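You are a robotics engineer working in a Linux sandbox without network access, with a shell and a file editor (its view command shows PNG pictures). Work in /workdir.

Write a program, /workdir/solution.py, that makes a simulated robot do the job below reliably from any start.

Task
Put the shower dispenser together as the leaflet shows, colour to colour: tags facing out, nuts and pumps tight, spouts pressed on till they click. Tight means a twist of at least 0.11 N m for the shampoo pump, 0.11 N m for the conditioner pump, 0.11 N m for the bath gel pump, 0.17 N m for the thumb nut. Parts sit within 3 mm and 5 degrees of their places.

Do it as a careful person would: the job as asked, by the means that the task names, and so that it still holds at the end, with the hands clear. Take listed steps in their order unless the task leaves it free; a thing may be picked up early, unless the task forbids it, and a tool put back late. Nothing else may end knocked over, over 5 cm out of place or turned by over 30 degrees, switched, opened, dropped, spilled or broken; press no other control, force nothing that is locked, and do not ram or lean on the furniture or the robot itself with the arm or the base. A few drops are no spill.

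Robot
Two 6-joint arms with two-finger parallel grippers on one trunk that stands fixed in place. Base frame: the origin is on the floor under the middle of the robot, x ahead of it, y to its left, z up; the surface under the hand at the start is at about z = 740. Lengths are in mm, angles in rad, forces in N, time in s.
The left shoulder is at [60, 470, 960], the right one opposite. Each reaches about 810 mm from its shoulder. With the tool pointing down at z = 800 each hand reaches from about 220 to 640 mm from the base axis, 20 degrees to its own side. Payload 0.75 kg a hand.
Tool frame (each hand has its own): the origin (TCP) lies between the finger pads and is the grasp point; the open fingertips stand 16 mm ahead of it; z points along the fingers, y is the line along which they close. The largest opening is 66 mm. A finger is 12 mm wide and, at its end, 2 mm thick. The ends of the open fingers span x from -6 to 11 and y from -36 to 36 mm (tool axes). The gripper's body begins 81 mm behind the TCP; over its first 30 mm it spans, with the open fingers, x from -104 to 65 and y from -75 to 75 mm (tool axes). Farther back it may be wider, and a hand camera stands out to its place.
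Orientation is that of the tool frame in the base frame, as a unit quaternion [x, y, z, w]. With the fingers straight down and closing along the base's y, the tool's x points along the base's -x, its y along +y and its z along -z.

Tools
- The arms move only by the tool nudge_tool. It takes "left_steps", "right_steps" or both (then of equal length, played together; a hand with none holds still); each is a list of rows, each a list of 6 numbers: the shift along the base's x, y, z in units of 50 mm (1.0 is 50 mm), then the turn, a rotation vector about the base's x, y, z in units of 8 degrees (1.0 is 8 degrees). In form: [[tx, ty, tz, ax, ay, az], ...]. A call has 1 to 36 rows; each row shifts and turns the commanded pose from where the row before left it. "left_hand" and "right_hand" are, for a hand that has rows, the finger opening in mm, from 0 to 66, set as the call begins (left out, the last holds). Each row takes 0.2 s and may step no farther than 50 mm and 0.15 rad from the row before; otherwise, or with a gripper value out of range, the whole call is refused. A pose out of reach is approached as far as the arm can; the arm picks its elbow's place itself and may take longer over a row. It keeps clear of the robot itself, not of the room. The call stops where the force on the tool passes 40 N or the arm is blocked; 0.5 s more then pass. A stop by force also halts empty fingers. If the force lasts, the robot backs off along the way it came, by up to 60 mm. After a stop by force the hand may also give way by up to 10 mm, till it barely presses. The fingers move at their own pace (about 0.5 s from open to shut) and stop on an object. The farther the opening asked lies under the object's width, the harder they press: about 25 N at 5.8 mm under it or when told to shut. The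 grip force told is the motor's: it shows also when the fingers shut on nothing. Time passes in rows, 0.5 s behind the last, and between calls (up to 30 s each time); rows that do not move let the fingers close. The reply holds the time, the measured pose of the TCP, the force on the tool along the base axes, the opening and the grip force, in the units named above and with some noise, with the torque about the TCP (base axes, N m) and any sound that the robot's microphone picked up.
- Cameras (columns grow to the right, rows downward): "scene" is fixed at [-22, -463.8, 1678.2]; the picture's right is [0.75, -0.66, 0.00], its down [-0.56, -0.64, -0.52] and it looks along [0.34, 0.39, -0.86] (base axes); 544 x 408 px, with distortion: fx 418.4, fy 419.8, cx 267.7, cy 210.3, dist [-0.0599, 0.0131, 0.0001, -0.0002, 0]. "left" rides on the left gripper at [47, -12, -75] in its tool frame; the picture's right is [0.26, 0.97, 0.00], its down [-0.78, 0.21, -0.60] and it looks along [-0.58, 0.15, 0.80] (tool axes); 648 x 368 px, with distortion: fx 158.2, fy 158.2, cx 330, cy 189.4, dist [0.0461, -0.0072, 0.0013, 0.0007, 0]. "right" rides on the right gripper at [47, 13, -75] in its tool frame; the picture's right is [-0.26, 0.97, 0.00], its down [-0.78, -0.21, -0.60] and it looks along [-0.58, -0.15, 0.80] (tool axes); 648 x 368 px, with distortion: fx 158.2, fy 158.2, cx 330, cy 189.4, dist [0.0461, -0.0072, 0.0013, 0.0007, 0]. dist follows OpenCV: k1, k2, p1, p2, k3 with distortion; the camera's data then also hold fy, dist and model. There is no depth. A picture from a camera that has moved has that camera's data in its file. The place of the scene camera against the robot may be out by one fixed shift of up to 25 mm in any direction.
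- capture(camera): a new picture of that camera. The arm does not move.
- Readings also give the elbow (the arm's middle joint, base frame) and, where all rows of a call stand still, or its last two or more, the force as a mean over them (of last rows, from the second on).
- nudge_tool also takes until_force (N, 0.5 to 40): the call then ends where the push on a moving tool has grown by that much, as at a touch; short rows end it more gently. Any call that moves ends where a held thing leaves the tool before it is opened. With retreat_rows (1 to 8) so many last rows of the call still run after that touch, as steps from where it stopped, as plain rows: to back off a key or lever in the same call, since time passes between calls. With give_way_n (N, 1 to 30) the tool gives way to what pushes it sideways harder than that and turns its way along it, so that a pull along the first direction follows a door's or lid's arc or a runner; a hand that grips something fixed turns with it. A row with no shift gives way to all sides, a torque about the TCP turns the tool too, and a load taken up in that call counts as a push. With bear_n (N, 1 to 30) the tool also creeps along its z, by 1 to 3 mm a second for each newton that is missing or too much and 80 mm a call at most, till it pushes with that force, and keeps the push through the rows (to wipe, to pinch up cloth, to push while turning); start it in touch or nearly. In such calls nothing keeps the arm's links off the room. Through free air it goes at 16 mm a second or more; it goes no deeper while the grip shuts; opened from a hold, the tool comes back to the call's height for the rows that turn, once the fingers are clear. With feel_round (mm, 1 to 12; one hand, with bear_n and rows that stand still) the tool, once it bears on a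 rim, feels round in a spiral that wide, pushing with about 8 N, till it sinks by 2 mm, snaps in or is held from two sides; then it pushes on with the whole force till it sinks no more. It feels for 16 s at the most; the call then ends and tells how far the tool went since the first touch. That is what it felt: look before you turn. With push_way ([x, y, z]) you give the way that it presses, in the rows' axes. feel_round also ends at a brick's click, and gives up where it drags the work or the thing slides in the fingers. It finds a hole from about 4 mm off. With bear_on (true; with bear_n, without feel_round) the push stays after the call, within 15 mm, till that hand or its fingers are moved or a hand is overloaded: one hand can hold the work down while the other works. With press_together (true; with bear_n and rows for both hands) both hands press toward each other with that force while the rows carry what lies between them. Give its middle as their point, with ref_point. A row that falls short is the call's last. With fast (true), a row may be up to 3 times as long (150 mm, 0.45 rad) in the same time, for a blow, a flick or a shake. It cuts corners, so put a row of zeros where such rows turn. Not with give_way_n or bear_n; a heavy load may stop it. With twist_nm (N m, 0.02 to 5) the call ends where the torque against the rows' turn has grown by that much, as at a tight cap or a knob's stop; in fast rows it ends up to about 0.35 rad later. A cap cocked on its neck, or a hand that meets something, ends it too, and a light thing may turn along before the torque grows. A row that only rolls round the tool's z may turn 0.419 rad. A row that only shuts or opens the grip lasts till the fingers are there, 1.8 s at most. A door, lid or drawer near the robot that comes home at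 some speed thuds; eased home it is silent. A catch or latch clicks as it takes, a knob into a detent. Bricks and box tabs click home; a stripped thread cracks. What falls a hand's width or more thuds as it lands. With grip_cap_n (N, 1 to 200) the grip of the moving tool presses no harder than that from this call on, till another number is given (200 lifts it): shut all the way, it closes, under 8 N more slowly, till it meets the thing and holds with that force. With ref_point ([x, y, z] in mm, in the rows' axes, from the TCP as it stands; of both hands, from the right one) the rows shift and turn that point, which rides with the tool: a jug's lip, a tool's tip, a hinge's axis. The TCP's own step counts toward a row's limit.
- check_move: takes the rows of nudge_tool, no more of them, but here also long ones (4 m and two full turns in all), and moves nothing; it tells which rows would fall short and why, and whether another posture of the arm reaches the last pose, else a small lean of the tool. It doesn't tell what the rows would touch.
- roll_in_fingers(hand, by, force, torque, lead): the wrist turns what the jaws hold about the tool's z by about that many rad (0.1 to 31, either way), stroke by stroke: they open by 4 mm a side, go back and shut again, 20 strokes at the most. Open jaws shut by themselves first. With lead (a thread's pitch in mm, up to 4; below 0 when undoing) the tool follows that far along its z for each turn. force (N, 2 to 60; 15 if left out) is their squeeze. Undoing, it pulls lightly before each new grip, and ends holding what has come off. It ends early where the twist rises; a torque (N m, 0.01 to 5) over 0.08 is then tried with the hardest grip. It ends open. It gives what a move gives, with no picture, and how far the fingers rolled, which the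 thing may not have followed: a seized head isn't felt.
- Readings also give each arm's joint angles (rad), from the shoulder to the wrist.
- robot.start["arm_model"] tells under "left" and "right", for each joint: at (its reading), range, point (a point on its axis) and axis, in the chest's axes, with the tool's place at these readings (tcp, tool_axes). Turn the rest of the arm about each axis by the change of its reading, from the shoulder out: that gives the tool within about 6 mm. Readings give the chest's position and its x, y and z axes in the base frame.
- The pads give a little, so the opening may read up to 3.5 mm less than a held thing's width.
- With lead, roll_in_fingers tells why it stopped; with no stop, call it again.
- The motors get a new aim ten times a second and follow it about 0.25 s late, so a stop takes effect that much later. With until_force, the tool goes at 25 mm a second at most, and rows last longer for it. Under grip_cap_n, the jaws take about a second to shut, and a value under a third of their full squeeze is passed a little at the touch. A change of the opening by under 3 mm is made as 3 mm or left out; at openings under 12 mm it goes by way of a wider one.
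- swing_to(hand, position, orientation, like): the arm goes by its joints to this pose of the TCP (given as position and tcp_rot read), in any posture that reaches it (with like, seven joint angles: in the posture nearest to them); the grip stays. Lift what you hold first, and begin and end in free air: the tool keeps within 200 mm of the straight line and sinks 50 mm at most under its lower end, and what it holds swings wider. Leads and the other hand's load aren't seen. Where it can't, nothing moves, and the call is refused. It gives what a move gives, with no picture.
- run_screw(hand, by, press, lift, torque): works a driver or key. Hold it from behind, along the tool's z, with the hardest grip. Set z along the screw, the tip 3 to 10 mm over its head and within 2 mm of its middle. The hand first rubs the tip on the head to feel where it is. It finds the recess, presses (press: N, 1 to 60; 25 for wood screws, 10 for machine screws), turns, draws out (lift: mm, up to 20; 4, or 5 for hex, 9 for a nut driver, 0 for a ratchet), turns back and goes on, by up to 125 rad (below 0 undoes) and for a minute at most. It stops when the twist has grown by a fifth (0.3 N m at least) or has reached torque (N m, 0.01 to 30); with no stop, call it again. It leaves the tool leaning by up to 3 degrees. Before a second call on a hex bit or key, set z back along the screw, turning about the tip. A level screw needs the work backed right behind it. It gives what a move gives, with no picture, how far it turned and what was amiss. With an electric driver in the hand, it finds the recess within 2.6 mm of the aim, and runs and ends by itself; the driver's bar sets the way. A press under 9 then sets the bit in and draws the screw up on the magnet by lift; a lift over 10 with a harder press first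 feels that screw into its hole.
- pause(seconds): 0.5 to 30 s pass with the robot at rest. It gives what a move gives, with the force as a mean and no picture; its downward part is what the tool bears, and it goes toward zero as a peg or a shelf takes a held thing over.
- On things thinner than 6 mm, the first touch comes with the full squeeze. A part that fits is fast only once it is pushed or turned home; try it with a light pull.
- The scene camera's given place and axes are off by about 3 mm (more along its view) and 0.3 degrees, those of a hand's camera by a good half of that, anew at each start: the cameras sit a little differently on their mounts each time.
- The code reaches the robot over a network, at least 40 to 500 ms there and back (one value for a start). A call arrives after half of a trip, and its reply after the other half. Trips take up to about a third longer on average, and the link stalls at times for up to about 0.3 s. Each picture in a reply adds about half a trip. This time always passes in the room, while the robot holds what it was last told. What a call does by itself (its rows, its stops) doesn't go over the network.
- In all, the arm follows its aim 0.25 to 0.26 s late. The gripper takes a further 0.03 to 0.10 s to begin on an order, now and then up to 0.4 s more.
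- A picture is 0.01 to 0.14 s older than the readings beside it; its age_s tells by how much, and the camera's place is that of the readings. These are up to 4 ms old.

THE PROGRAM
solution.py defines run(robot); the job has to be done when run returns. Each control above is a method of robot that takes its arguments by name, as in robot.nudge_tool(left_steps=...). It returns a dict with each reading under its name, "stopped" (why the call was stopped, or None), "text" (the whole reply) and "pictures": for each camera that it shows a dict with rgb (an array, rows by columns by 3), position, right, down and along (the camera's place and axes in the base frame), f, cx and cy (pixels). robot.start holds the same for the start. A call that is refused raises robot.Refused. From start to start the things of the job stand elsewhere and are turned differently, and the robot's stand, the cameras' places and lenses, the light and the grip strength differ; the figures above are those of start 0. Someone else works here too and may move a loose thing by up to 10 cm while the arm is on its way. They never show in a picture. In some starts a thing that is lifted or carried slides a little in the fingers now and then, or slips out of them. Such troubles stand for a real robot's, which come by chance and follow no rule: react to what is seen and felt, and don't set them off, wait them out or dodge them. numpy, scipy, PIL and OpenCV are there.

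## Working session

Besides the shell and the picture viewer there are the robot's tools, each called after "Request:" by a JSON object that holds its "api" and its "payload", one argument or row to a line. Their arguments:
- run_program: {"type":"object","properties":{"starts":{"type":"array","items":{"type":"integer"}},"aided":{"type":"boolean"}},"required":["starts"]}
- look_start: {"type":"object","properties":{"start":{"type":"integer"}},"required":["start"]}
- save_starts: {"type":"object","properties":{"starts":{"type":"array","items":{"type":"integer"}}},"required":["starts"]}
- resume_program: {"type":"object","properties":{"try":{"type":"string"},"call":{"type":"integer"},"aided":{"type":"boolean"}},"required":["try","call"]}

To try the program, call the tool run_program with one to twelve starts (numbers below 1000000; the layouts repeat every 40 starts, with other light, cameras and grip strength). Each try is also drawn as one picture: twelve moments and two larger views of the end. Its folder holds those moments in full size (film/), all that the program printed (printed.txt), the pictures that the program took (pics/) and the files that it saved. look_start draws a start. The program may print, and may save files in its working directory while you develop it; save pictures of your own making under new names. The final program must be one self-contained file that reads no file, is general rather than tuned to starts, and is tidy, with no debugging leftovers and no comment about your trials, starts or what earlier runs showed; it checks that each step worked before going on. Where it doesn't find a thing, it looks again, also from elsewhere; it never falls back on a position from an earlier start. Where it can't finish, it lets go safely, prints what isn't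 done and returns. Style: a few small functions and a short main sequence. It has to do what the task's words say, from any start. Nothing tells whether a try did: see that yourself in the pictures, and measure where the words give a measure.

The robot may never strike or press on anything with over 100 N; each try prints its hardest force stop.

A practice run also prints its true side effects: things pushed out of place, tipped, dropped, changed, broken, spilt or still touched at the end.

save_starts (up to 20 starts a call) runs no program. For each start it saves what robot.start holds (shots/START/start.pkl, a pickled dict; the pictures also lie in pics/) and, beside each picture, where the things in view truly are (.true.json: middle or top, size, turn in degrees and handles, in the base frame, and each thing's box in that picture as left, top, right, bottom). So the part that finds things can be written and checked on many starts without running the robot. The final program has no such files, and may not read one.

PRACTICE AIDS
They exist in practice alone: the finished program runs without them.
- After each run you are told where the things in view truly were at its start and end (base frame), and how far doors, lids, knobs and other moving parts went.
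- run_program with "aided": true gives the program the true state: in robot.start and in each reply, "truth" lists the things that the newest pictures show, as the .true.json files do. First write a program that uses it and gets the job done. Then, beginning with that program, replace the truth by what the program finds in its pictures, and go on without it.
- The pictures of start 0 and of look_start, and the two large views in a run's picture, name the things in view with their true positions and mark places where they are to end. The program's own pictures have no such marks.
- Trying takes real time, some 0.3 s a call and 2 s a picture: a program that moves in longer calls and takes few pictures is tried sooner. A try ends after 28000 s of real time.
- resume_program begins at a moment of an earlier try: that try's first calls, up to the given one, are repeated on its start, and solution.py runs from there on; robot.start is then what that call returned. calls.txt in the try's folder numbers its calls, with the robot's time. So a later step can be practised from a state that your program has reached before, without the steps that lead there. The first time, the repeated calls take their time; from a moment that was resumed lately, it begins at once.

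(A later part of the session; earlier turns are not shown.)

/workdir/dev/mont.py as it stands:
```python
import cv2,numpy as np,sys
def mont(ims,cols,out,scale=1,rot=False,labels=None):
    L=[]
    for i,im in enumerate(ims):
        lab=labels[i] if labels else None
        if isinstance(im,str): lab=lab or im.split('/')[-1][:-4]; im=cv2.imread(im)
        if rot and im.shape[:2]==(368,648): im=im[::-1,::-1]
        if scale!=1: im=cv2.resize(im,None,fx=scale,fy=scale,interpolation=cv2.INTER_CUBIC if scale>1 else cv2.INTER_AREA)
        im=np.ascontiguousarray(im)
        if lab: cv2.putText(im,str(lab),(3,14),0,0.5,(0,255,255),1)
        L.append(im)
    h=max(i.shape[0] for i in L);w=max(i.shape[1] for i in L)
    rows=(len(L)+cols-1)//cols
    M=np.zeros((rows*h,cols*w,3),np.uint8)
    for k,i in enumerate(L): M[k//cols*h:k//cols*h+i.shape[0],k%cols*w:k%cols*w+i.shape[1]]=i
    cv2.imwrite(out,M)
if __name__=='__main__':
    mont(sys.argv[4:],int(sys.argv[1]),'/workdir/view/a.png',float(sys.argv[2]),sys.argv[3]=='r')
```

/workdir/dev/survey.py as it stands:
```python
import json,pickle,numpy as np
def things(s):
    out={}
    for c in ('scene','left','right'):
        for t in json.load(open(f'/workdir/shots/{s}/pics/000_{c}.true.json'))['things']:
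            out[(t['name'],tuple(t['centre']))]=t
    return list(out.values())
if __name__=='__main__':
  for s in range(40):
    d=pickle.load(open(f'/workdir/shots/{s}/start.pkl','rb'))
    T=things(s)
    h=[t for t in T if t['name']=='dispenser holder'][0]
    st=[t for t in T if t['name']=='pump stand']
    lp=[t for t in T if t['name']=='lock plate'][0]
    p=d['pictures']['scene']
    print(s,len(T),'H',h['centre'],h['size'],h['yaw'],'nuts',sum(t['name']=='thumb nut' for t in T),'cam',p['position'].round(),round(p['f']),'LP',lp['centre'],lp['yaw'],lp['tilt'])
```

```bash
mkdir -p /workdir/src; cd /workdir/src; cat > a_kin.py <<'E'
import numpy as np
import cv2
from functools import lru_cache
from itertools import product
from numpy.linalg import inv, norm
from scipy.spatial import ConvexHull
from scipy.spatial.transform import Rotation
from notes import note  # DEV

# ---------------------------------------------------------------- poses

TABLE = 740.0
DEG = np.pi / 180
UP = np.array([0.0, 0.0, 1.0])


def unit(v):
    return v / (norm(v, axis=-1, keepdims=True) + 1e-12)


def shift(x=0.0, y=0.0, z=0.0):
    m = np.eye(4)
    m[:3, 3] = x, y, z
    return m


def turn(axis, angle):
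    """A turn about the x (0), y (1) or z (2) axis."""
    i, j = (axis + 1) % 3, (axis + 2) % 3
    m = np.eye(4)
    m[i, i] = m[j, j] = np.cos(angle)
    m[j, i] = np.sin(angle)
    m[i, j] = -m[j, i]
    return m


def pose_of(six):
    """The pose given by a shift and a rotation vector."""
    m = shift(*six[:3])
    m[:3, :3] = cv2.Rodrigues(np.array(six[3:], float))[0]
    return m


def six_of(pose):
    return np.r_[pose[:3, 3], Rotation.from_matrix(pose[:3, :3]).as_rotvec()]


def gap(a, b):
    """Shift and rotation vector, in base axes, that lead from pose a to pose b."""
    return np.r_[b[:3, 3] - a[:3, 3], Rotation.from_matrix(b[:3, :3] @ a[:3, :3].T).as_rotvec()]


def moved(pose, six):
    m = pose_of(six)
    m[:3, :3] = m[:3, :3] @ pose[:3, :3]
    m[:3, 3] += pose[:3, 3]
    return m


def apply(pose, points):
    return np.asarray(points, float) @ pose[:3, :3].T + pose[:3, 3]


def on_table(x, y, yaw, z=0.0):
    return shift(x, y, TABLE + z) @ turn(2, yaw)


def yaw_of(pose):
    return np.arctan2(pose[1, 0], pose[0, 0])


def tilt_of(pose):
    return np.arccos(np.clip(pose[2, 2], -1, 1))


def tool_down(yaw=0.0, lean=0.0, way=None):
    """Fingers down, the camera looking toward `yaw`, the fingers leaning out toward `way`."""
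    way = yaw if way is None else way
    return turn(2, way) @ turn(1, -lean) @ turn(2, yaw - way) @ turn(1, np.pi)


# ---------------------------------------------------------------- arm kinematics

SHOULDER = {"left": np.array([60.0, 470.0, 960.0]), "right": np.array([60.0, -470.0, 960.0])}
UPPER, CRANK, FOREARM, HAND = np.hypot(59.55, 300), np.arctan2(59.55, 300), 300.0, 199.8
JOINT_LOW = np.array([-3.054, -1.815, CRANK + 0.17, -3.054, 0.17, -3.054])
JOINT_HIGH = np.array([3.054, 1.2217, 2.75, 3.054, 2.199, 3.054])
JOINT_AXIS = (2, 1, 1, 2, 1, 2)
LINK = (np.eye(4), np.eye(4), shift(59.55, 0, 300), shift(z=FOREARM), np.eye(4), np.eye(4))


def frames(side, q):
    """The frame behind each of the six joints, then that of the tool."""
    out = [shift(*SHOULDER[side])]
    for link, axis, angle in zip(LINK, JOINT_AXIS, q):
        out.append(out[-1] @ link @ turn(axis, angle))
    return np.array(out[1:] + [out[-1] @ shift(z=HAND)])


def forward(side, q):
    return frames(side, q)[-1]


def inverse(side, tool):
    """Joint angles, elbow up, for a tool pose; None where it is too far."""
    wrist = tool[:3, 3] - tool[:3, 2] * HAND - SHOULDER[side]
    cos = (wrist @ wrist - UPPER ** 2 - FOREARM ** 2) / (2 * UPPER * FOREARM)
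    if abs(cos) > 1:
        return None
    bend = np.arccos(cos)
    swing = np.arctan2(wrist[1], wrist[0])
    rise = np.arctan2(norm(wrist[:2]), wrist[2]) - np.arctan2(FOREARM * np.sin(bend), UPPER + FOREARM * cos)
    w = (turn(2, swing) @ turn(1, rise + bend)).T @ tool
    return np.array([swing, rise - CRANK, bend + CRANK, np.arctan2(w[1, 2], w[0, 2]),
                     np.arccos(np.clip(w[2, 2], -1, 1)), np.arctan2(w[2, 1], -w[2, 0])])


def jacobian(side, q):
    f = frames(side, q)
    axes = f[range(6), :3, JOINT_AXIS]
    return np.r_[np.cross(axes, f[6, :3, 3] - f[:6, :3, 3]).T, axes.T]


def weight_torque(side, q):
    """About what the arm's own weight puts on each joint (N m)."""
    f = frames(side, q)
    at, axes = f[:, :3, 3], f[range(6), :3, JOINT_AXIS]
    torque = np.zeros(6)
    for joints, newtons, centre in ((2, 8, (at[1] + at[2]) / 2), (3, 7, (at[2] + at[3]) / 2), (5, 9, (at[5] + at[6]) / 2)):
        torque[:joints] += np.sum(axes * np.cross(centre - at[:6], -newtons * UP), 1)[:joints] / 1000
    return torque
E
cat > notes.py <<'E'
import numpy as np,time
np.set_printoptions(precision=2,suppress=True,linewidth=200)
STATE=dict(f=None,t=0,n=0,pic=-1)
def note(*a):
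    s=' '.join(f'{x:.2f}' if isinstance(x,(float,np.floating)) else str(x) for x in a)
    if STATE['f']: print(f"[{STATE['n']} t{STATE['t']:.0f} p{STATE['pic']}]",s,file=STATE['f'],flush=True)
    else: print(s)
import pickle
class Logged:
    """wraps the robot; every call and its reply go to log.pkl"""
    def __init__(s,robot):
        s._r=robot;s.start=robot.start;s.Refused=robot.Refused;s.f=open('log.pkl','wb');STATE['f']=open('notes.txt','w');s.truth={}
        s._keep('start',{},robot.start)
    def _keep(s,name,kw,r):
        import cv2
        STATE['t']=r.get('time',STATE['t'])
        if name=='capture': STATE['pic']+=1
        out={k:v for k,v in r.items() if k not in('pictures','arm_model')}
        if name=='capture': out['pictures']={c:{**p,'rgb':cv2.imencode('.png',p['rgb'],[cv2.IMWRITE_PNG_COMPRESSION,1])[1]} for c,p in r['pictures'].items()}
        pickle.dump(dict(name=name,kw=kw,r=out,n=STATE['n'],extra=STATE.pop('extra',None)),s.f);s.f.flush()
        s.last=r
    def __getattr__(s,name):
        def call(**kw):
            r=getattr(s._r,name)(**kw);STATE['n']+=1;s._keep(name,kw,r);return r
        return call
def load(run,start=None):
    import glob,cv2
    f=open(glob.glob(f'/workdir/runs/{int(run):03d}_start{"*" if start is None else start}/log.pkl')[0],'rb');L=[]
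    try:
        while 1: L.append(pickle.load(f))
    except Exception: pass
    return L
def pics(L):
    out=[];r=None
    for l in L:
        if 'time' in l['r'] and 'left_position' in l['r']: r=l['r']
        if l['name']=='capture': c=l['kw']['camera'];out.append(dict(cam=c,raw=l['r']['pictures'][c],r=r,truth=l['r'].get('truth'),n=l['n'],extra=l['extra']))
    return out
def pic(s):
    import cv2
    return {**s['raw'],'rgb':cv2.imdecode(s['raw']['rgb'],1)}
E
cat > b_models.py <<'E'
from a_kin import *  # DEV

# ---------------------------------------------------------------- shapes of the parts


class Model:
    """A thing made of convex pieces, each given as (material, corner points)."""

    def __init__(self, pieces, step=2.0):
        self.pieces = pieces
        self.material = np.array([material for material, _ in pieces] + ["none"])
        planes, samples = [], []
        for k, (_, corners) in enumerate(pieces):
            hull = ConvexHull(corners)
            faces = hull.equations
            planes.append(np.unique(faces.round(4) + 0.0, axis=0))
            for (f, j), g in np.ndenumerate(hull.neighbors):
                if g > f and faces[f, :3] @ faces[g, :3] < 0.9995:
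                    a, b = corners[np.delete(hull.simplices[f], j)]
                    n = max(1, round(norm(b - a) / step))
                    samples += [(k, *(a + (b - a) * (i + 0.5) / n), *unit(b - a), *faces[f], *faces[g]) for i in range(n)]
        self.first = np.cumsum([0] + [len(p) for p in planes[:-1]])
        self.planes = np.vstack(planes)
        piece, self.points, self.tangent, self.face1, self.face2 = np.split(np.array(samples), [1, 4, 7, 11], 1)
        self.piece = piece[:, 0].astype(int)
        self.centre = (self.points.min(0) + self.points.max(0)) / 2
        self.radius = norm(self.points - self.centre, axis=1).max() + step

    def cast(self, eye, rays):
        """How far each ray goes before it meets the thing, and the piece that it meets (-1: none)."""
        slope = (rays @ self.planes[:, :3].T).astype(np.float32)
        slope[slope == 0] = 1e-9
        t = -(self.planes @ np.r_[eye, 1]).astype(np.float32) / slope
        enter = np.maximum.reduceat(np.where(slope < 0, t, 0), self.first, 1)
        leave = np.minimum.reduceat(np.where(slope > 0, t, np.inf), self.first, 1)
        enter[enter > leave] = np.inf
        depth = enter.min(1)
        return depth, np.where(np.isfinite(depth), enter.argmin(1), -1)

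    def outline(self, eye, clear=0.012):
        """The samples where, seen from `eye`, a material ends; their outward directions; the material."""
        e = np.r_[eye, 1]
        i = np.flatnonzero((self.face1 @ e) * (self.face2 @ e) < 0)
        reach, rays = norm(self.points[i] - eye, axis=1), unit(self.points[i] - eye)
        out = unit(np.cross(self.tangent[i], rays))
        out *= np.sign(np.sum(out * (self.face1[i, :3] + self.face2[i, :3]), 1))[:, None]
        (d0, inner), (d1, outer), (_, beyond) = (self.cast(eye, rays + out * s) for s in (-3e-4, 3e-4, clear))
        own, of = self.material[self.piece[i]], self.material
        ok = ((of[inner] == own) & ((inner == self.piece[i]) | (d0 > reach - 1)) & (of[outer] != own)
              & (of[beyond] == of[outer]) & (d1 > reach - 1.5) & (own != "unseen"))
        return i[ok], out[ok], own[ok]


def box(x0, x1, y0, y1, z0, z1):
    return np.array(list(product((x0, x1), (y0, y1), (z0, z1))), float)


def lathe(profile, x=0.0, y=0.0, sides=24):
    a = np.arange(sides) * 2 * np.pi / sides
    return np.vstack([np.c_[x + r * np.cos(a), y + r * np.sin(a), np.full(sides, z)] for r, z in profile])


def round_square(half, radius, z):
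    return [((half - radius + radius * np.cos(a)) * sx, (half - radius + radius * np.sin(a)) * sy, z)
            for sx, sy, a in product((1, -1), (1, -1), np.linspace(0, np.pi / 2, 4))]


PITCH, POST, ROW, CLIP = 75.0, 128.0, 6.0, -45.0
BAY = {"green": -PITCH, "pink": 0.0, "yellow": PITCH}


def holder_shape():
    pieces = [("steel", box(-144.2, 144.2, -54.2, 54.4, 5.7, 6)), ("steel", box(-144.2, 144.2, 52, 54.4, 6, 83.8))]
    for x, s in product(BAY.values(), (-1, 1)):
        pieces += [("black", box(x - 26.7, x + 26.7, ROW + s * 23.7, ROW + s * 26.7, 6, 25.6)),
                   ("black", box(x + s * 23.7, x + s * 26.7, ROW - 26.7, ROW + 26.7, 6, 25.6)),
                   ("black", box(x + s * 25.6, x + s * 28.7, CLIP - 6, CLIP + 6, 6, 20))]
        pieces += [("black", box(x + s * 20.2, x + s * 28.7, CLIP + t * 3, CLIP + t * 6, 6, 20)) for t in (-1, 1)]
    for x in (-POST, POST):
        pieces += [("bright", lathe([(6.5, 6), (6.5, 120)], x, ROW, 16)), ("unseen", lathe([(3, 120), (3, 138)], x, ROW, 8))]
    return pieces


def refill_shape(colour):
    body = round_square(21.5, 8, 0) + round_square(23, 8, 3) + round_square(23, 8, 101) + round_square(14, 11, 111)
    return [(colour, np.array(body)), (colour, lathe([(11.8, 111), (11.8, 135)]))]


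def tag_shape(colour):
    return [(colour, box(-25, 25, -1.5, 1.5, 0, 32))]


def plate_shape():
    return ([("slate", box(-141.5, 141.5, -21.8, 21.8, 0, 6))]
            + [("bright", lathe([(13.7, 6), (13.7, 6.1)], x)) for x in BAY.values()]
            + [("black", lathe([(3.7, 6), (3.7, 6.1)], x, sides=12)) for x in (-POST, POST)])


def nut_shape():
    return [("steel", lathe([(11.8, 11.7), (11.8, 12)])), ("black", lathe([(3.3, 12), (3.3, 12.1)], sides=12))]


def pump_shape(colour):
    """The origin is the middle of the collar's lower rim."""
    white = ([(7, 17), (7, 25.7)], [(3, 25.7), (3, 35.5)], [(5.1, 0), (5.1, -18.7), (2, -26)], [(2, -26), (2, -109.5)])
    return [(colour, lathe([(16.2, 0), (16.2, 17)]))] + [("white", lathe(p, sides=12)) for p in white]


def spout_shape(colour):
    nozzle = apply(shift(z=13) @ turn(0, np.pi / 2), lathe([(3.35, 10), (3.35, 37.6)], sides=8))
    return [(colour, lathe([(11.2, 0), (11.2, 13)])), (colour, lathe([(12, 13), (12, 18.5)])), (colour, nozzle)]


@lru_cache(None)
def fingers(opening):
    pieces = []
    for s in (-1, 1):
        wedge = np.r_[box(-2.4, 7.9, -0.2, 1, 15.1, 15.1), box(19.6, 19.6, 7.3, 28.7, -45, -45), box(-28.7, -28.7, 7.3, 26.9, -57.4, -57.4)]
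        knuckle = lathe([(10, 7.3), (10, 26.9)], 16.4, -50, 12)[:, [0, 2, 1]]
        for corners in (wedge, knuckle, box(-18.9, 18.3, 7.3, 26.9, -81, -56)):
            pieces.append(("black", (corners + [0, opening / 2, 0]) * [1, s, 1]))
    return Model(pieces, 1.0)


HOLDER = Model(holder_shape(), 2.5)
E
cat > c_vision.py <<'E'
from b_models import *  # DEV

# ---------------------------------------------------------------- fitting shapes to pictures


class Picture:
    """One picture, with the camera's pose as it was given and the things known to stand in the way."""

    def __init__(self, data):
        rgb = data["rgb"].astype(np.float32)
        self.size = np.array(rgb.shape[1::-1])
        self.focal = np.array([data["f"], data.get("fy", data["f"])])
        self.centre = np.array([data["cx"], data["cy"]]) - 0.5
        self.dist = np.array(data.get("dist", np.zeros(5)), float)
        self.soft = cv2.GaussianBlur(rgb, (0, 0), 0.6)
        self.linear = cv2.GaussianBlur((rgb / 255) ** 2.2 * 255, (0, 0), 0.6)
        u, _, v = np.linalg.svd(np.array([data["right"], data["down"], data["along"]], float).T)
        self.given = shift(*data["position"])
        self.given[:3, :3] = u @ v
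        self.screens = []

    def pixels(self, points):
        """Where points of the camera's frame show."""
        z = np.maximum(points[..., 2], 1e-3)
        x, y = points[..., 0] / z, points[..., 1] / z
        r = np.minimum(x * x + y * y, 6.5)
        k1, k2, p1, p2 = self.dist[:4]
        g = 1 + k1 * r + k2 * r * r
        xy = np.stack([x * g + 2 * p1 * x * y + p2 * (r + 2 * x * x), y * g + p1 * (r + 2 * y * y) + 2 * p2 * x * y], -1)
        return np.clip(xy * self.focal + self.centre, -9e3, 9e3)

    def rays(self, pixels):
        xy = ((np.asarray(pixels, float) - self.centre) / self.focal).reshape(-1, 1, 2)
        xy = cv2.undistortPointsIter(xy, np.eye(3), self.dist, None, None, (3, 30, 1e-8))[:, 0]
        return unit(np.c_[xy, np.ones(len(xy))])

    def shows(self, points, screens=None, border=3):
        """Which points of the camera's frame are in the picture and not hidden."""
        uv = self.pixels(points)
        ok = (points[:, 2] > 10) & np.all((uv > border) & (uv < self.size - 1 - border), 1)
        reach, rays = norm(points, axis=1), unit(points)
        for model, pose in self.screens if screens is None else screens:
            near = ok & (norm(np.cross(rays, apply(pose, model.centre)), axis=1) < model.radius)
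            if near.any():
                ok[near] = model.cast(inv(pose)[:3, 3], rays[near] @ pose[:3, :3])[0] > reach[near] - 1
        return ok


def sample(image, pixels):
    return cv2.remap(image, pixels.astype(np.float32), None, cv2.INTER_LINEAR, borderMode=cv2.BORDER_REPLICATE)


def likeness(colours, material):
    """For rows of colours taken across an edge: a number that falls where the material ends."""
    r, g, b = np.moveaxis(colours, -1, 0)
    light = r + g + b + 15
    level = light.mean(-1, keepdims=True)
    if material == "black":
        return -light / level
    if material == "white":
        return 3 * b / level
    if material == "bright":
        return -np.cumsum(norm(np.diff(colours, axis=-2, prepend=colours[..., :1, :]), axis=-1), -1) / level
    return {"green": 2 * (g - r), "pink": 2 * (r + b - 2 * g), "yellow": r + g - 2 * b}.get(material, 3 * (b - r)) / light


def visible_outline(picture, model, pose, screens=None):
    """Outline of a model at `pose` in the camera's frame: its points, pixels, normals and materials."""
    i, out, material = model.outline(inv(pose)[:3, 3])
    points, out = apply(pose, model.points[i]), out @ pose[:3, :3].T
    uv = picture.pixels(points)
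    along = unit(picture.pixels(points + model.tangent[i] @ pose[:3, :3].T * 0.1) - uv)
    normal = along[:, ::-1] * [1, -1]
    normal *= np.sign(np.sum(normal * (picture.pixels(points + out * 0.1) - uv), 1))[:, None]
    keep = np.unique(np.c_[(uv / 1.5).round(), normal.round()], axis=0, return_index=True)[1]
    aside = out * norm(points, axis=1)[:, None] * 2 / picture.focal[0]
    for s in (-1, 1):
        keep = keep[picture.shows((points + s * aside)[keep], screens)]
    return model.points[i[keep]], uv[keep], normal[keep], material[keep]


def nearest_edges(picture, uv, normal, material, reach):
    """Along each normal: how far off the best edge of that material lies, and how sure it is (0 to 1)."""
    steps = np.arange(-reach - 1.5, reach + 1.6, 0.5)
    line = uv[:, None] + normal[:, None] * steps[:, None]
    beside = (normal[:, ::-1] * [0.8, -0.8])[:, None]
    soft, linear = (sum(sample(image, line + s * beside) for s in (-1, 0, 1)) / 3 for image in (picture.soft, picture.linear))
    like = np.zeros(soft.shape[:2])
    for m in set(material):
        like[material == m] = likeness(soft[material == m], m)
    slope = norm(linear[:, 1:-3] - linear[:, 3:-1] + linear[:, :-4] - linear[:, 4:], axis=2)
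    peak = (slope[:, 1:-1] >= slope[:, :-2]) & (slope[:, 1:-1] > slope[:, 2:])
    steps = steps[3:-3]
    score = np.where(peak, np.minimum(like[:, 1:-5] - like[:, 5:-1], 0.6), 0) * np.exp(-0.5 * (steps / reach) ** 2)
    row, best = np.arange(len(uv)), score.argmax(1)
    a, b, c = (slope[row, best + k] for k in range(3))
    offset = steps[best] + np.clip(0.25 * (a - c) / np.minimum(a - 2 * b + c, -1e-6), -0.25, 0.25)
    return offset, np.clip((score[row, best] - 0.04) / 0.12, 0, 1)


class Fit:
    """The pose that lays a model's outline on the edges of one or more views.

    A view is (picture, pose of the reference frame in the camera's, screens); `spread` is how far
    the guess may be off along and about its own axes.
    """

    def __init__(self, views, model, guess, spread, reaches=(6, 4, 3, 2)):
        self.pose, self.share, self.count, self.information = guess, 0.0, 0, np.zeros((6, 6))
        x, prior = np.zeros(6), np.diag(1 / np.square(spread))
        for reach in reaches:
            pairs, sure = [], []
            for picture, frame, screens in views:
                points, uv, normal, material = visible_outline(picture, model, frame @ guess @ pose_of(x), screens)
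                if len(uv):
                    offset, weight = nearest_edges(picture, uv, normal, material, reach)
                    pairs.append((picture, frame @ guess, points, uv + normal * offset[:, None], normal))
                    sure.extend(weight)
            if len(sure) < 8:
                return
            for softness in (0.5, 0.35, 0.25):
                miss = self.misses(pairs, x)
                slopes = np.array([(self.misses(pairs, x + e * 1e-4) - miss) / 1e-4 for e in np.eye(6)])
                weight = np.array(sure) / (1 + (miss / (reach * softness)) ** 2) * 2 / reach ** 2
                information = slopes * weight @ slopes.T
                x -= np.linalg.solve(information + prior, slopes @ (weight * miss) + prior @ x)
        hit = (np.array(sure) > 0) & (abs(self.misses(pairs, x)) < 1.2)
        self.pose, self.share, self.count, self.information = guess @ pose_of(x), hit.mean(), hit.sum(), information

    @staticmethod
    def misses(pairs, x):
        step = pose_of(x)
        return np.concatenate([np.sum((picture.pixels(apply(pose @ step, points)) - edge) * normal, 1)
                               for picture, pose, points, edge, normal in pairs])
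E
cat > d_arm.py <<'E'
from c_vision import *  # DEV

# ---------------------------------------------------------------- calibration and arm control


class Trouble(Exception):
    """A step that did not work."""


class Calibration:
    """Kalman filter over what the joint readings hide, with the holder as its landmark.

    For each arm: six joint offsets, six droops under weight and the camera's shift and turn on its
    mount. Then the holder's x, y and yaw.
    """

    PART = {"left": slice(0, 18), "right": slice(18, 36)}

    def __init__(self):
        arm = np.r_[np.array([1.2, 1.2, 1.2, 2.5, 1.5, 2.5]) * DEG, np.array([0, 0.08, 0.2, 0.4, 0.5, 0]) * DEG,
                    [0.7] * 3, [0.15 * DEG] * 3]
        self.x = np.zeros(39)
        self.cov = np.diag(np.r_[arm, arm, 15, 15, 3 * DEG] ** 2)

    def holder(self, x=None):
        return on_table(*(self.x if x is None else x)[36:])

    def bend(self, side, q, x=None):
        own = (self.x if x is None else x)[self.PART[side]]
        return own[:6] + own[6:12] * weight_torque(side, q)

    def mount(self, arm, x=None):
        return arm.mount @ pose_of((self.x if x is None else x)[self.PART[arm.side]][12:])

    def camera(self, arm, q, x=None):
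        return forward(arm.side, q + self.bend(arm.side, q, x)) @ self.mount(arm, x)

    def learn(self, arm, q, fit):
        """Take in a fit of the holder in the camera's frame."""
        def miss(x):
            return six_of(inv(self.camera(arm, q, x) @ fit.pose) @ self.holder(x))
        noise = inv(fit.information + np.eye(6) * 1e-6) * 3 + np.diag(np.r_[[0.3] * 3, [0.1 * DEG] * 3] ** 2)
        x = self.x
        for _ in range(2):
            now = miss(x)
            slopes = np.array([(miss(x + e * 1e-5) - now) / 1e-5 for e in np.eye(len(x))]).T
            gain = self.cov @ slopes.T @ inv(slopes @ self.cov @ slopes.T + noise)
            x = self.x - gain @ (now + slopes @ (self.x - x))
        note('learn', arm.side, fit.share, fit.count, 'before', miss(self.x) / [1, 1, 1, DEG, DEG, DEG], 'holder', x[36:] / [1, 1, DEG])  # DEV
        self.x, self.cov = x, self.cov - gain @ slopes @ self.cov


class Arm:
    """Moves one arm through joint angles, allowing for the slack that friction leaves in each joint."""

    def __init__(self, robot, side, calibration):
        self.robot, self.side, self.calibration = robot, side, calibration
        self.sounds = ""
        self.take(robot.start)
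        self.aim = self.q.copy()
        self.heading = np.zeros(6)
        self.slack = np.c_[np.zeros(6), np.ones(6)]
        self.slack_cov = np.array([np.diag([0.002, 0.3]) ** 2] * 6)
        self.given_mount = inv(forward(side, self.q)) @ Picture(robot.start["pictures"][side]).given
        self.mount = self.given_mount.copy()

    def take(self, reply):
        side = self.side
        q = np.delete(reply[side + "_joint angles"], 2) * ([1] * 6 if side == "right" else [-1, 1, 1, -1, 1, -1])
        read = shift(*reply[side + "_position"])
        read[:3, :3] = Rotation.from_quat(reply[side + "_tcp_rot"]).as_matrix()
        scale = np.array([10, 10, 10, 700, 700, 700])
        j = jacobian(side, q) * scale[:, None]
        self.q = q + np.linalg.solve(j.T @ j + np.eye(6) * 1500 ** 2, j.T @ (gap(forward(side, q), read) * scale))
        self.opening, self.grip = reply[side + "_gripper_width"], reply[side + "_grasp_force"]
        self.reply = reply

    def tool(self, q=None):
        q = self.q if q is None else q
        return forward(self.side, q + self.calibration.bend(self.side, q))

    def joints(self, tool, margin=0.03):
        """The joint readings at which the tool truly has this pose; None where it cannot."""
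        q = inverse(self.side, tool)
        if q is not None:
            q = q - self.calibration.bend(self.side, q - self.calibration.x[Calibration.PART[self.side]][:6])
            if np.all((q > JOINT_LOW + margin) & (q < JOINT_HIGH - margin)):
                return q
        return None

    def play(self, q):
        return np.array([2.5, 7, 6, 5, 5.5, 2]) * 1e-3 + np.array([0, 1.4, 1.4, 2, 2, 0]) * 1e-3 * abs(weight_torque(self.side, q))

    def send(self, aims, opening=None, **options):
        poses = [forward(self.side, q) for q in [self.aim, *aims]]
        rows = []
        for a, b in zip(poses, poses[1:]):
            step = gap(a, b)
            n = int(max(norm(step[:3]) / 49, norm(step[3:]) / 0.147)) + 1
            rows += [(step / n / [50, 50, 50, 8 * DEG, 8 * DEG, 8 * DEG]).tolist()] * n
        if opening is not None:
            options[self.side + "_hand"] = float(opening)
        for i in range(0, len(rows), 36):
            self.take(self.robot.nudge_tool(**{self.side + "_steps": rows[i:i + 36]}, **options))
            if self.reply["stopped"]:
                note('STOPPED', self.reply["stopped"])  # DEV
                self.aim = self.q + self.slack[:, 0]
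                raise Trouble(f"the {self.side} arm was stopped: {self.reply['stopped']}")
        self.aim = np.array(aims[-1])

    def follow(self, path, free=True, **options):
        """Go through joint readings, one a row. In free air the outcome tells more about the slack."""
        start, aims = self.q, []
        for a, b in zip([start, *path], path):
            self.heading = np.where(abs(b - a) > 2e-4, np.sign(b - a), self.heading)
            aims.append(b + self.slack[:, 0] + self.slack[:, 1] * self.heading * self.play(b))
        self.send(aims + aims[-1:], **options)
        if free:
            travel = min(abs(self.q - start).max(), 0.5)
            for j, (lag, play) in enumerate(zip(self.aim - self.q, self.play(self.q))):
                cov = self.slack_cov[j] + np.diag([play * 0.2, 0.1]) ** 2 * (travel + 0.03)
                h = np.array([1, self.heading[j] * play])
                gain = cov @ h / (h @ cov @ h + (0.1 * play) ** 2)
                self.slack[j] += gain * (lag - h @ self.slack[j])
                self.slack_cov[j] = cov - np.outer(gain, h @ cov)

    def line(self, goal, step=25.0, start=None):
        """Joint readings along the straight way to a pose."""
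        start = self.tool() if start is None else start
        way = gap(start, goal)
        n = int(max(norm(way[:3]), norm(way[3:]) * 200) / step) + 1
        path = [self.joints(moved(start, way * k / n), -0.03) for k in range(1, n + 1)]
        if any(q is None for q in path):
            raise Trouble(f"the {self.side} arm cannot reach there")
        return path

    def sweep(self, a, b, step=42.0):
        """Joint readings from a to b, evenly spaced in the joints."""
        tools = [forward(self.side, a + (b - a) * t) for t in np.linspace(0, 1, 7)]
        fastest = max(max(norm(g[:3]), norm(g[3:]) * 330) for g in map(gap, tools, tools[1:])) * 6
        return list(np.linspace(a, b, int(fastest / step) + 2)[1:])

    def settle(self, goal, within=0.5, tries=6):
        """Correct till the tool is that near to a pose."""
        for k in range(tries):
            miss = gap(self.tool(), goal)
            if norm(miss * [1, 1, 0.5, 60, 60, 60]) < within:
                break
            self.follow(self.line(goal))
        note('settle', k, gap(self.tool(), goal) / [1, 1, 1, DEG, DEG, DEG])  # DEV

    def jaws(self, opening, **options):
        self.send([self.aim] * 2, opening, **options)

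    def look(self):
        picture = Picture(self.robot.capture(camera=self.side)["pictures"][self.side])
        self.q = inverse(self.side, picture.given @ inv(self.given_mount))
        picture.arm, picture.q = self, self.q
        picture.screens = [(fingers(round(self.opening)), inv(self.mount))]
        return picture
E
cat > show.py <<'E'
import sys; sys.path.insert(0,'/workdir/dev')
from c_vision import *
from mont import mont
import notes
def draw(p,items,scale=2,gamma=.7,rgb=None):
    im=cv2.resize((255*((p.soft if rgb is None else rgb)[...,::-1]/255)**gamma).astype(np.uint8),None,fx=scale,fy=scale,interpolation=cv2.INTER_CUBIC)
    for it in items:
        model,M=it[:2];col=it[2] if len(it)>2 else (0,0,255)
        _,uv,_,_=visible_outline(p,model,M,it[3] if len(it)>3 else None)
        for u,v in (uv+.5)*scale: im[int(v),int(u)]=col
    return im
if __name__=='__main__':
    # show.py RUN[_START] cols scale ids
    a=sys.argv;rs=a[1].split('_');P=notes.pics(notes.load(*rs));ids=[int(i) for i in a[4:]]
    mont([(255*(notes.pic(P[i])['rgb'][...,::-1]/255)**.8).astype(np.uint8) for i in ids],int(a[2]),'/workdir/view/a.png',float(a[3]),True,[str(i) for i in ids])
E
cat > /workdir/solution.py <<'E'
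import sys; sys.path.insert(0,'/workdir/src')
import notes, traceback
def run(robot):
    import exp
    try: exp.run(notes.Logged(robot))
    except Exception: notes.note(traceback.format_exc())
E
cat > exp.py <<'E'
from d_arm import *
import sys; sys.path.insert(0,'/workdir/dev')
from survey import things
TR={}
for t in things(3): TR[t['name']+('2' if t['name'] in TR else '')]=t
def tp(n,z=0): t=TR[n];return on_table(*t['centre'][:2],t['yaw']*DEG,z)
def go(arm,M,**k):
    q=arm.joints(M)
    if q is None: note('UNREACH',M[:3,3],inverse(arm.side,M));return False
    arm.follow(arm.sweep(arm.q,q),**k);note('go',gap(arm.tool(),M)/[1,1,1,DEG,DEG,DEG]);return True
def az(arm,p): d=np.array(p[:2])-SHOULDER[arm.side][:2];return np.arctan2(d[1],d[0])
def see_holder(arm,wide=False):
    cal=arm.calibration;p=arm.look();g=inv(cal.camera(arm,p.q))@cal.holder()
    fs=[Fit([(p,np.eye(4),None)],HOLDER,g@shift(dx,dy),[10,10,10,.06,.06,.06],(10,8,6,4,3,2) if wide else (4,3,2)) for dx,dy in ([(0,0),(12,0),(-12,0),(0,12),(0,-12)] if wide else [(0,0)])]
    f=max(fs,key=lambda f:f.share)
    if f.share>.55: cal.learn(arm,p.q,f)
    else: note('bad fit',f.share)
    return p
def mountcal(arm,ps):
    f=Fit([(p,np.eye(4),[]) for p in ps],fingers(round(arm.opening)),inv(arm.mount),[1.2]*3+[.002]*3,(10,6,4,3,2))
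    note('mount',arm.mount[:3,3],inv(f.pose)[:3,3],f.share);arm.mount[:3,3]=inv(f.pose)[:3,3]
def run(robot):
    cal=Calibration();H=tp('dispenser holder');cal.x[36:]=*H[:2,3],yaw_of(H)
    L,R=[Arm(robot,s,cal) for s in('left','right')]
    for arm,s in((L,1),(R,-1)):
        go(arm,shift(300,s*400,1060)@tool_down(0));ps=[arm.look()]
        a=az(arm,H[:3,3])
        for k,(d,z,lean,dy,dw) in enumerate([(70,200,15,0,0),(70,180,30,0,0),(50,170,10,55,0),(50,170,10,-55,0),(90,180,30,45,45),(90,180,30,-45,-45)]):
            w=a+dw*DEG;M=shift(H[0,3]-d*np.cos(a+dy*DEG),H[1,3]-d*np.sin(a+dy*DEG),TABLE+z)@tool_down(a+dy*DEG,lean*DEG,w)
            if go(arm,M):
                if k==0: mountcal(arm,ps+[arm.look()])
                arm.settle(M);see_holder(arm,k<3)
        note(arm.slack.T*[[1000],[1]])
        note(cal.x[cal.PART[arm.side]]/np.r_[[DEG]*12,1,1,1,[DEG]*3])
        go(arm,shift(300,s*400,1060)@tool_down(0))
    import pickle
    pickle.dump((cal,[{k:v for k,v in a.__dict__.items() if k not in('robot','calibration','reply')} for a in(L,R)]),open('/workdir/view/state_cal.pkl','wb'))
    note('saved')
    # try to drag the holder by its back wall
    H=cal.holder();G=H@shift(-100,53,70)@tool_down(0)
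    go(L,shift(z=90)@G,opening=30);L.follow(L.line(shift(z=30)@G));L.settle(shift(z=30)@G,1);L.follow(L.line(G,10));L.look();L.jaws(0);note(L.opening,L.grip);L.look()
    for d in (10,20,30):
        L.follow(L.line(shift(y=d)@G,5),free=False);note(gap(G,L.tool()),L.reply['left_wrist_force'])
    L.look();L.jaws(30);L.follow(L.line(shift(z=90)@L.tool()));see_holder(L,True)
E
```

```text
(no output)
```

Request:
{"api": "run_program", "payload": {
  "starts": [3]
}}

```text
start 3: the program ran to its end; ended at 170 s after 119 calls; force stops 0; side effects: none; picture: runs/010_start3/film.png
truly, at the start (base frame, mm): dispenser holder middle [392.0, -30.0, 809.0], turned -88.0 degrees; shampoo refill middle [534.0, 307.0, 809.0], turned -105.0 degrees; shampoo tag middle [416.0, 359.0, 762.0], turned -112.0 degrees; conditioner refill middle [553.0, -21.0, 809.0], turned 81.0 degrees; conditioner tag middle [358.0, 215.0, 762.0], turned -112.0 degrees; bath gel refill middle [528.0, 154.0, 809.0], turned 64.0 degrees; bath gel tag middle [387.0, 287.0, 762.0], turned -112.0 degrees; lock plate middle [276.0, 266.0, 755.0], turned -85.0 degrees; shampoo pump middle [554.0, -160.0, 751.0], turned -162.0 degrees; shampoo spout middle [314.0, -464.0, 750.0], turned -21.0 degrees; conditioner pump middle [320.0, -212.0, 754.0], turned -38.0 degrees; conditioner spout middle [601.0, -341.0, 750.0], turned -151.0 degrees; bath gel pump middle [399.0, -525.0, 751.0], turned 158.0 degrees; bath gel spout middle [494.0, -493.0, 750.0], turned 67.0 degrees; thumb nut middle [284.0, 42.0, 746.0], turned -151.0 degrees; thumb nut middle [381.0, -224.0, 746.0], turned -113.0 degrees
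truly, at the end (base frame, mm): dispenser holder middle [388.0, -17.0, 809.0], turned -86.0 degrees; shampoo refill middle [534.0, 307.0, 809.0], turned -105.0 degrees; conditioner refill middle [553.0, -21.0, 809.0], turned 81.0 degrees; conditioner tag middle [358.0, 215.0, 762.0], turned -112.0 degrees; bath gel refill middle [528.0, 154.0, 809.0], turned 64.0 degrees; bath gel tag middle [387.0, 287.0, 762.0], turned -112.0 degrees; lock plate middle [276.0, 266.0, 755.0], turned -85.0 degrees; shampoo pump middle [554.0, -160.0, 751.0], turned -162.0 degrees; shampoo spout middle [314.0, -464.0, 750.0], turned -21.0 degrees; conditioner pump middle [319.0, -211.0, 754.0], turned -37.0 degrees; conditioner spout middle [601.0, -341.0, 750.0], turned -151.0 degrees; bath gel pump middle [399.0, -525.0, 751.0], turned 158.0 degrees; bath gel spout middle [494.0, -493.0, 750.0], turned 67.0 degrees; thumb nut middle [284.0, 42.0, 746.0], turned -151.0 degrees; thumb nut middle [381.0, -224.0, 746.0], turned -113.0 degrees; tag stand middle [387.0, 287.0, 747.0], turned -112.0 degrees
```

```bash
cd /workdir; cat runs/010*/notes.txt
```

```text
[1 t4 p-1] go [-0.94  0.26 -8.08  0.71 -0.26 -0.25]
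[3 t7 p0] go [-1.24  6.99 -3.69  1.14  0.32  0.74]
[4 t7 p1] mount [ 48.33 -13.36 -75.48] [ 45.68 -13.21 -73.86] 0.85
[10 t15 p1] settle 5 [ 0.41 -1.95  2.81 -0.43 -0.06  0.12]
[11 t15 p2] learn left 0.94 899 before [-8.87  2.63 -5.48  0.55  1.5  -1.21] holder [391.57 -30.11 -87.6 ]
[12 t18 p2] go [ 1.94  0.12 -1.6   0.48 -0.21  0.34]
[18 t25 p2] settle 5 [-0.98  0.04 -0.73 -0.1   0.44  0.62]
[19 t25 p3] learn left 0.93 904 before [ 0.4   0.37 -0.59  0.08  0.22  0.08] holder [391.71 -29.71 -87.83]
[20 t29 p3] go [-3.63 -1.85  4.17 -0.85  2.49 -1.5 ]
[26 t36 p3] settle 5 [ 0.06  0.37 -2.09  0.26  0.13  0.03]
[27 t36 p4] learn left 0.98 917 before [ 1.98 -0.33  0.36  0.04 -0.07 -0.03] holder [391.11 -28.24 -87.91]
[28 t41 p4] go [ 0.07 -0.69  2.09 -0.97 -2.73  0.  ]
[34 t48 p4] settle 5 [-0.87  0.2  -1.03  0.13  0.15 -0.21]
[35 t48 p5] learn left 0.89 786 before [-0.79  0.14 -0.98  0.17 -0.23  0.13] holder [392.37 -29.5  -88.07]
[36 t52 p5] go [ 4.14  1.96 -3.21  2.07  1.2   2.55]
[42 t60 p5] settle 5 [-0.33  4.08 -1.4   0.76  0.29 -0.08]
[43 t60 p6] learn left 0.97 999 before [-0.41  1.27 -0.21 -0.01 -0.04  0.2 ] holder [391.62 -29.37 -87.94]
[44 t64 p6] go [  0.19  -1.08 -10.99   0.43  -1.64  -0.15]
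[50 t71 p6] settle 5 [-0.14  0.39 -0.37  0.    0.04 -0.06]
[51 t71 p7] learn left 0.90 674 before [ 0.92 -0.31 -1.21 -0.01 -0.38 -0.04] holder [391.94 -29.22 -88.04]
[51 t71 p7] [[ -7.41 -21.26  19.87   7.07 -40.75   5.79]
 [  0.8    1.26   1.72   0.52   3.78   1.15]]
[51 t71 p7] [ 0.05  0.37  0.08  1.22  0.58  0.92  0.   -0.   -0.03 -0.15  0.14  0.   -0.2  -1.32 -0.11  0.14  0.    0.02]
[52 t76 p7] go [ 4.24 -0.07 -5.28  0.82  0.79  0.97]
[53 t77 p7] go [-0.6  -1.2  -0.23  0.04 -0.54 -0.19]
[55 t81 p8] go [-1.81  2.26  5.8   0.34 -0.15  0.28]
[56 t81 p9] mount [ 47.53  12.69 -75.78] [ 46.35  12.95 -76.22] 0.87
[61 t87 p9] settle 5 [ 0.17  0.24  0.56  0.02  0.02 -0.09]
[62 t87 p10] learn right 0.95 920 before [-0.84  0.23 -1.55  0.13  0.46  0.72] holder [392.9  -28.41 -87.95]
[63 t90 p10] go [ 0.34  0.36 -0.76  0.15 -0.03 -0.1 ]
[69 t97 p10] settle 5 [ 0.51 -0.49  0.78  0.07 -0.07 -0.23]
[70 t97 p11] learn right 0.97 961 before [-0.67 -0.44 -0.75 -0.57  0.27  0.19] holder [390.   -30.01 -88.37]
[71 t101 p11] go [ 0.02  1.35  4.08  0.09 -0.85  0.14]
[77 t108 p11] settle 5 [-0.83 -1.06 -1.68 -0.33  0.24 -0.05]
[78 t108 p12] learn right 0.90 778 before [ 0.53  0.93  0.26 -0.1   0.29  0.07] holder [389.86 -30.05 -88.39]
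[79 t113 p12] go [ 1.14  0.32 -2.98  0.69  1.78 -0.17]
[85 t120 p12] settle 5 [ 0.76 -0.23  0.46 -0.02  0.13  0.05]
[86 t120 p13] learn right 0.97 908 before [-0.41 -0.05 -0.27  0.11  0.17  0.08] holder [390.12 -29.91 -88.36]
[87 t125 p13] go [-2.71  0.25 -3.41 -1.28 -0.72  0.01]
[92 t131 p13] settle 5 [ 0.29  0.2  -0.24 -0.08 -0.05 -0.12]
[93 t131 p14] learn right 0.90 699 before [-0.9  -0.68  0.04 -0.19  0.32  0.22] holder [389.7  -30.05 -88.44]
[94 t135 p14] go [ 1.55 -3.32 -4.44 -0.93  1.39 -0.95]
[100 t143 p14] settle 5 [ 0.43  0.71  0.22  0.18 -0.11  0.01]
[101 t143 p15] learn right 0.97 1027 before [ 0.17  0.26  0.32 -0.14 -0.02 -0.11] holder [389.66 -30.06 -88.44]
[101 t143 p15] [[ -4.34  -9.18 -10.74  12.31  -2.71  -8.3 ]
 [  1.15   1.07   0.62   0.71   0.49   2.09]]
[101 t143 p15] [-0.18 -0.04  0.57  0.46 -0.68 -0.67  0.   -0.03  0.03 -0.08 -0.05  0.   -0.12 -1.08 -0.3   0.07  0.08  0.06]
[102 t147 p15] go [-1.95 -2.75 -7.99 -1.27  1.34 -0.06]
[102 t147 p15] saved
[103 t150 p15] go [-3.85  7.44  1.97  1.27  0.17  0.37]
[108 t157 p15] settle 4 [-0.51 -0.22  0.15 -0.03  0.14  0.02]
[111 t160 p16] 3.80 23.80
[113 t162 p17] [-1.66  2.5  -0.07 -0.02 -0.01  0.  ] [11.1, -15.0, -1.7]
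[114 t164 p17] [-5.08  8.81  0.06 -0.02 -0.    0.01] [9.9, -16.5, -1.7]
[115 t166 p17] [-7.8  16.74  0.06 -0.03  0.   -0.  ] [7.5, -17.0, -2.2]
[119 t169 p19] learn left 0.86 431 before [14.72  3.83  0.52  0.48  0.21 -2.23] holder [378.76 -22.3  -86.27]
```

```bash
cd /workdir/src; cat > t_lag.py <<'E'
from d_arm import *
import notes,sys
L=notes.load(*sys.argv[1].split('_'));h=sys.argv[2]
class A: side=h;take=Arm.take
a=A();a.take(L[0]['r']);C=forward(h,a.q);pc=a.q;pq=a.q
np.set_printoptions(precision=1,formatter=dict(float=lambda x:f'{x:6.1f}'))
for l in L[1:]:
    if l['name']!='nudge_tool' or h+'_steps' not in l['kw']: continue
    for r in l['kw'][h+'_steps']: C=moved(C,np.array(r)*[50,50,50,8*DEG,8*DEG,8*DEG])
    a.take(l['r']);c=inverse(h,C)
    if int(sys.argv[3])<=l['n']<=int(sys.argv[4]): print(f"{l['n']:3d} {len(l['kw'][h+'_steps']):2d} dc",np.clip((c-pc)*1e3,-999,999),'dq',np.clip((a.q-pq)*1e3,-999,999),'lag',(c-a.q)*1e3)
    pc=c;pq=a.q
E
python3 t_lag.py 10 left 0 52
```

```text
  1 13 dc [ 716.8 -999.0  999.0   -0.3 -105.7  715.0] dq [ 724.8 -999.0  999.0  -13.5  -73.0  718.9] lag [  -8.1  -14.8   41.5   13.2  -32.7   -3.9]
  3 13 dc [-713.6  851.3 -624.7   17.5 -516.0  278.0] dq [-713.3  823.8 -584.6    2.9 -521.7  291.7] lag [  -8.4   12.7    1.3   27.8  -27.0  -17.7]
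  5  2 dc [   2.5  -42.5   61.4    9.5   34.8  -10.2] dq [  -0.0   -0.3   44.8    7.0   22.9   -4.9] lag [  -5.9  -29.4   17.9   30.4  -15.2  -22.9]
  6  2 dc [   1.5   -5.8  -42.9    1.9  -30.4   -8.7] dq [   2.0   -6.5  -26.5    4.8  -24.1   -7.1] lag [  -6.3  -28.8    1.4   27.5  -21.4  -24.5]
  7  2 dc [  -0.0   -0.3   24.4  -26.9   14.7   -1.0] dq [   0.0   -0.4    9.5  -22.6   10.1   -4.0] lag [  -6.4  -28.7   16.3   23.2  -16.8  -21.4]
  8  2 dc [  -0.0   -0.1  -23.4   26.6  -10.7    9.0] dq [   0.3   -1.5  -11.8   19.0   -3.9    4.0] lag [  -6.8  -27.3    4.8   30.8  -23.6  -16.5]
  9  2 dc [  -2.1   41.6   20.2    1.1    9.1   -8.1] dq [   0.3    0.4   14.0    0.3   -2.2    0.2] lag [  -9.1   14.0   11.0   31.6  -12.3  -24.8]
 10  2 dc [  -0.5    0.6  -18.6    0.8    1.6   -0.9] dq [  -0.2    1.2   -0.8    4.7    1.7   -0.1] lag [  -9.3   13.5   -6.8   27.6  -12.4  -25.7]
 12  4 dc [   2.9 -154.0  325.3  -28.7 -487.7  -10.0] dq [   0.7 -120.5  311.1  -40.0 -481.2    5.0] lag [  -7.2  -20.0    7.4   38.9  -18.9  -40.7]
 13  2 dc [  -2.7   42.3  -19.7   13.9   12.9  -12.1] dq [   0.3    0.9   -4.6   -0.9    7.0    3.0] lag [ -10.2   21.4   -7.8   53.7  -13.0  -55.8]
 14  2 dc [  -0.6    4.4   -1.8   13.2   -9.3   -9.2] dq [  -0.2    5.0   -3.6   15.1   -3.2  -14.9] lag [ -10.6   20.9   -6.0   51.9  -19.1  -50.1]
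 15  2 dc [  -0.3    0.5   16.0    1.6    8.0   -1.7] dq [   0.4    1.2    5.1    1.9   -1.8    0.0] lag [ -11.3   20.1    4.9   51.7   -9.3  -51.8]
 16  2 dc [  -0.4   -0.1  -15.8    0.6    1.6   -1.6] dq [  -1.3    3.6   -8.7    5.0    9.0   -4.1] lag [ -10.4   16.5   -2.3   47.3  -16.8  -49.3]
 17  2 dc [   3.3  -41.5   14.2  -12.9   -9.4   -0.1] dq [   1.1   -2.1    2.8  -15.4   -5.5   -0.4] lag [  -8.2  -22.9    9.1   49.7  -20.6  -49.0]
 18  2 dc [  -3.3   -1.0    0.9   13.0   -0.2   18.8] dq [   0.6   -1.9    0.7   12.3   -1.8   14.1] lag [ -12.1  -21.9    9.3   50.4  -19.1  -44.3]
 20 10 dc [ -76.9  403.0 -672.8   12.7  655.3 -999.0] dq [ -88.4  357.2 -638.5   66.6  625.3 -999.0] lag [  -0.6   23.9  -25.0   -3.4   11.0   -3.6]
 21  2 dc [   7.7    1.9  -16.0  -28.4   19.0   27.3] dq [   3.7    6.0  -23.0  -23.8   24.2   16.0] lag [   3.4   19.8  -18.0   -8.0    5.8    7.6]
 22  2 dc [   5.2  -48.4   21.7  -22.7    0.1   23.0] dq [   6.7   -2.6    6.6  -25.6    3.6   26.1] lag [   2.0  -26.0   -2.8   -5.1    2.3    4.6]
 23  2 dc [   0.2   -0.8  -20.9   -2.4  -16.2    2.3] dq [   0.9   -3.8   -3.4   -4.9  -20.6    7.2] lag [   1.2  -23.0  -20.4   -2.6    6.7   -0.4]
 24  2 dc [  -4.1   47.5   -0.3    7.5   16.4  -12.6] dq [  -0.1   -2.2    0.1    0.0    6.6   -5.2] lag [  -2.8   26.7  -20.8    4.8   16.5   -7.8]
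 25  2 dc [  -0.3    2.6   -0.3    0.1    4.8   11.7] dq [  -1.1    5.8    1.9    5.0   10.5    1.9] lag [  -1.9   23.6  -23.0   -0.0   10.8    1.9]
 26  2 dc [   4.2  -48.3   -1.0   -8.1    0.0    0.2] dq [   0.3   -5.2   -1.2   -5.1   -2.1    0.7] lag [   1.9  -19.5  -22.8   -3.0   12.9    1.4]
 28 17 dc [ 151.6   53.3   -7.6  -27.5    6.5  999.0] dq [ 162.3   46.4  -73.1  -56.1   78.3  999.0] lag [  -8.7  -12.6   42.8   25.6  -58.9  -10.7]
 29  2 dc [  -8.4  -61.6   47.7   17.8  -38.4  -15.6] dq [  -6.1  -15.1   31.8   14.0  -27.6   -5.5] lag [ -11.0  -59.0   58.6   29.4  -69.7  -20.8]
 30  2 dc [  -3.2  -16.2   25.6   11.0  -33.2   -5.1] dq [  -3.1  -19.8   31.2   11.2  -37.4   -1.0] lag [ -11.1  -55.4   52.9   29.2  -65.4  -24.9]
 31  2 dc [  -0.6   -1.2    0.8    1.9   -2.8   -3.0] dq [  -2.3   -0.6    0.6    2.3   -0.1   -9.2] lag [  -9.4  -56.0   53.1   28.8  -68.2  -18.7]
 32  2 dc [   3.5   -0.7    0.4    0.6   -2.2   13.1] dq [   0.4   -0.8   -1.5    0.3    1.0    9.0] lag [  -6.3  -55.8   55.0   29.1  -71.5  -14.5]
 33  2 dc [   0.4   -0.3    0.9    0.4   -2.4  -12.3] dq [   3.1   -0.5   -0.6    0.1   -5.5   -3.7] lag [  -8.9  -55.6   56.5   29.5  -68.4  -23.0]
 34  2 dc [  -3.7   -0.1    1.1    0.4   -0.3   -0.8] dq [  -1.8   -0.8    0.8    2.2   -1.6   -5.0] lag [ -10.9  -54.9   56.8   27.7  -67.1  -18.8]
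 36 16 dc [-357.1 -194.1  391.1  545.5 -223.2 -999.0] dq [-365.3 -229.3  449.2  569.2 -293.2 -999.0] lag [  -2.7  -19.8   -1.4    3.9    3.0  -13.6]
 37  2 dc [   6.1   59.5  -47.6  -17.7   48.7   11.8] dq [   2.0   14.3  -24.6  -10.7   38.5    2.9] lag [   1.4   25.4  -24.4   -3.1   13.2   -4.7]
 38  2 dc [   4.3   15.8  -25.6  -11.3   25.6    3.3] dq [   1.5   15.3  -25.9   -7.0   28.0    0.2] lag [   4.2   25.9  -24.1   -7.4   10.8   -1.6]
 39  2 dc [   2.2    2.2   -3.2   -3.8    2.1    2.1] dq [   1.7    0.8   -0.2   -0.2   -0.5   -0.1] lag [   4.7   27.4  -27.1  -11.0   13.4    0.6]
 40  2 dc [   1.1    1.4   -2.4   -2.9    1.8    1.7] dq [   3.1    5.3   -8.2  -10.5    4.0    8.7] lag [   2.7   23.5  -21.3   -3.3   11.3   -6.4]
 41  2 dc [  -5.8  -50.3   30.8   13.7    0.2  -12.3] dq [  -0.4   -8.2   13.6    2.2    2.2   -1.6] lag [  -2.8  -18.6   -4.1    8.3    9.3  -17.1]
 42  2 dc [  -0.1   50.3  -31.1    0.8  -20.3   -1.8] dq [  -2.4   11.3  -21.9    5.4   -6.9  -11.8] lag [  -0.4   20.4  -13.3    3.7   -4.1   -7.1]
 44 15 dc [ 566.8  -46.9   27.1 -999.0   -0.0  999.0] dq [ 572.9   -9.1  -14.2 -999.0   50.1  999.0] lag [  -6.5  -17.4   28.0    7.9  -54.2   11.5]
 45  2 dc [  -8.7   46.4   20.5   17.2  -37.3   11.0] dq [  -6.6   27.9   14.5   15.1  -34.8   14.0] lag [  -8.6    1.1   34.0   10.0  -56.7    8.5]
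 46  2 dc [  -2.3  -46.7    6.3   -6.7   -7.2    0.1] dq [  -1.8   -0.7    1.3   -0.3   -0.4    1.9] lag [  -9.1  -44.9   39.0    3.6  -63.5    6.8]
 47  2 dc [  -0.6  -12.3    4.4   -0.5   -5.4  -15.0] dq [  -0.2   -8.1   -0.9   -1.2   -1.1  -13.9] lag [  -9.5  -49.1   44.2    4.4  -67.9    5.7]
 48  2 dc [  -0.5   -6.4    4.5    6.2   -4.7   15.5] dq [  -0.1  -10.3    9.1    0.1   -9.4   16.8] lag [  -9.9  -45.1   39.6   10.5  -63.2    4.3]
 49  2 dc [  -0.4   -1.8    0.9    0.1   -1.1   -6.9] dq [  -0.0   -0.8    0.6    0.1    0.1   -6.9] lag [ -10.3  -46.0   39.9   10.5  -64.4    4.3]
 50  2 dc [  -0.4   -1.3    0.7    0.0   -1.1    5.1] dq [  -1.8   -3.5    0.3    1.2   -3.1    0.0] lag [  -9.0  -43.8   40.3    9.4  -62.4    9.4]
 52 17 dc [ 424.5 -872.7  557.6  531.3  571.9 -999.0] dq [ 424.6 -906.6  561.6  520.9  534.0 -999.0] lag [  -9.1   -9.9   36.2   19.8  -24.5  -17.0]
```

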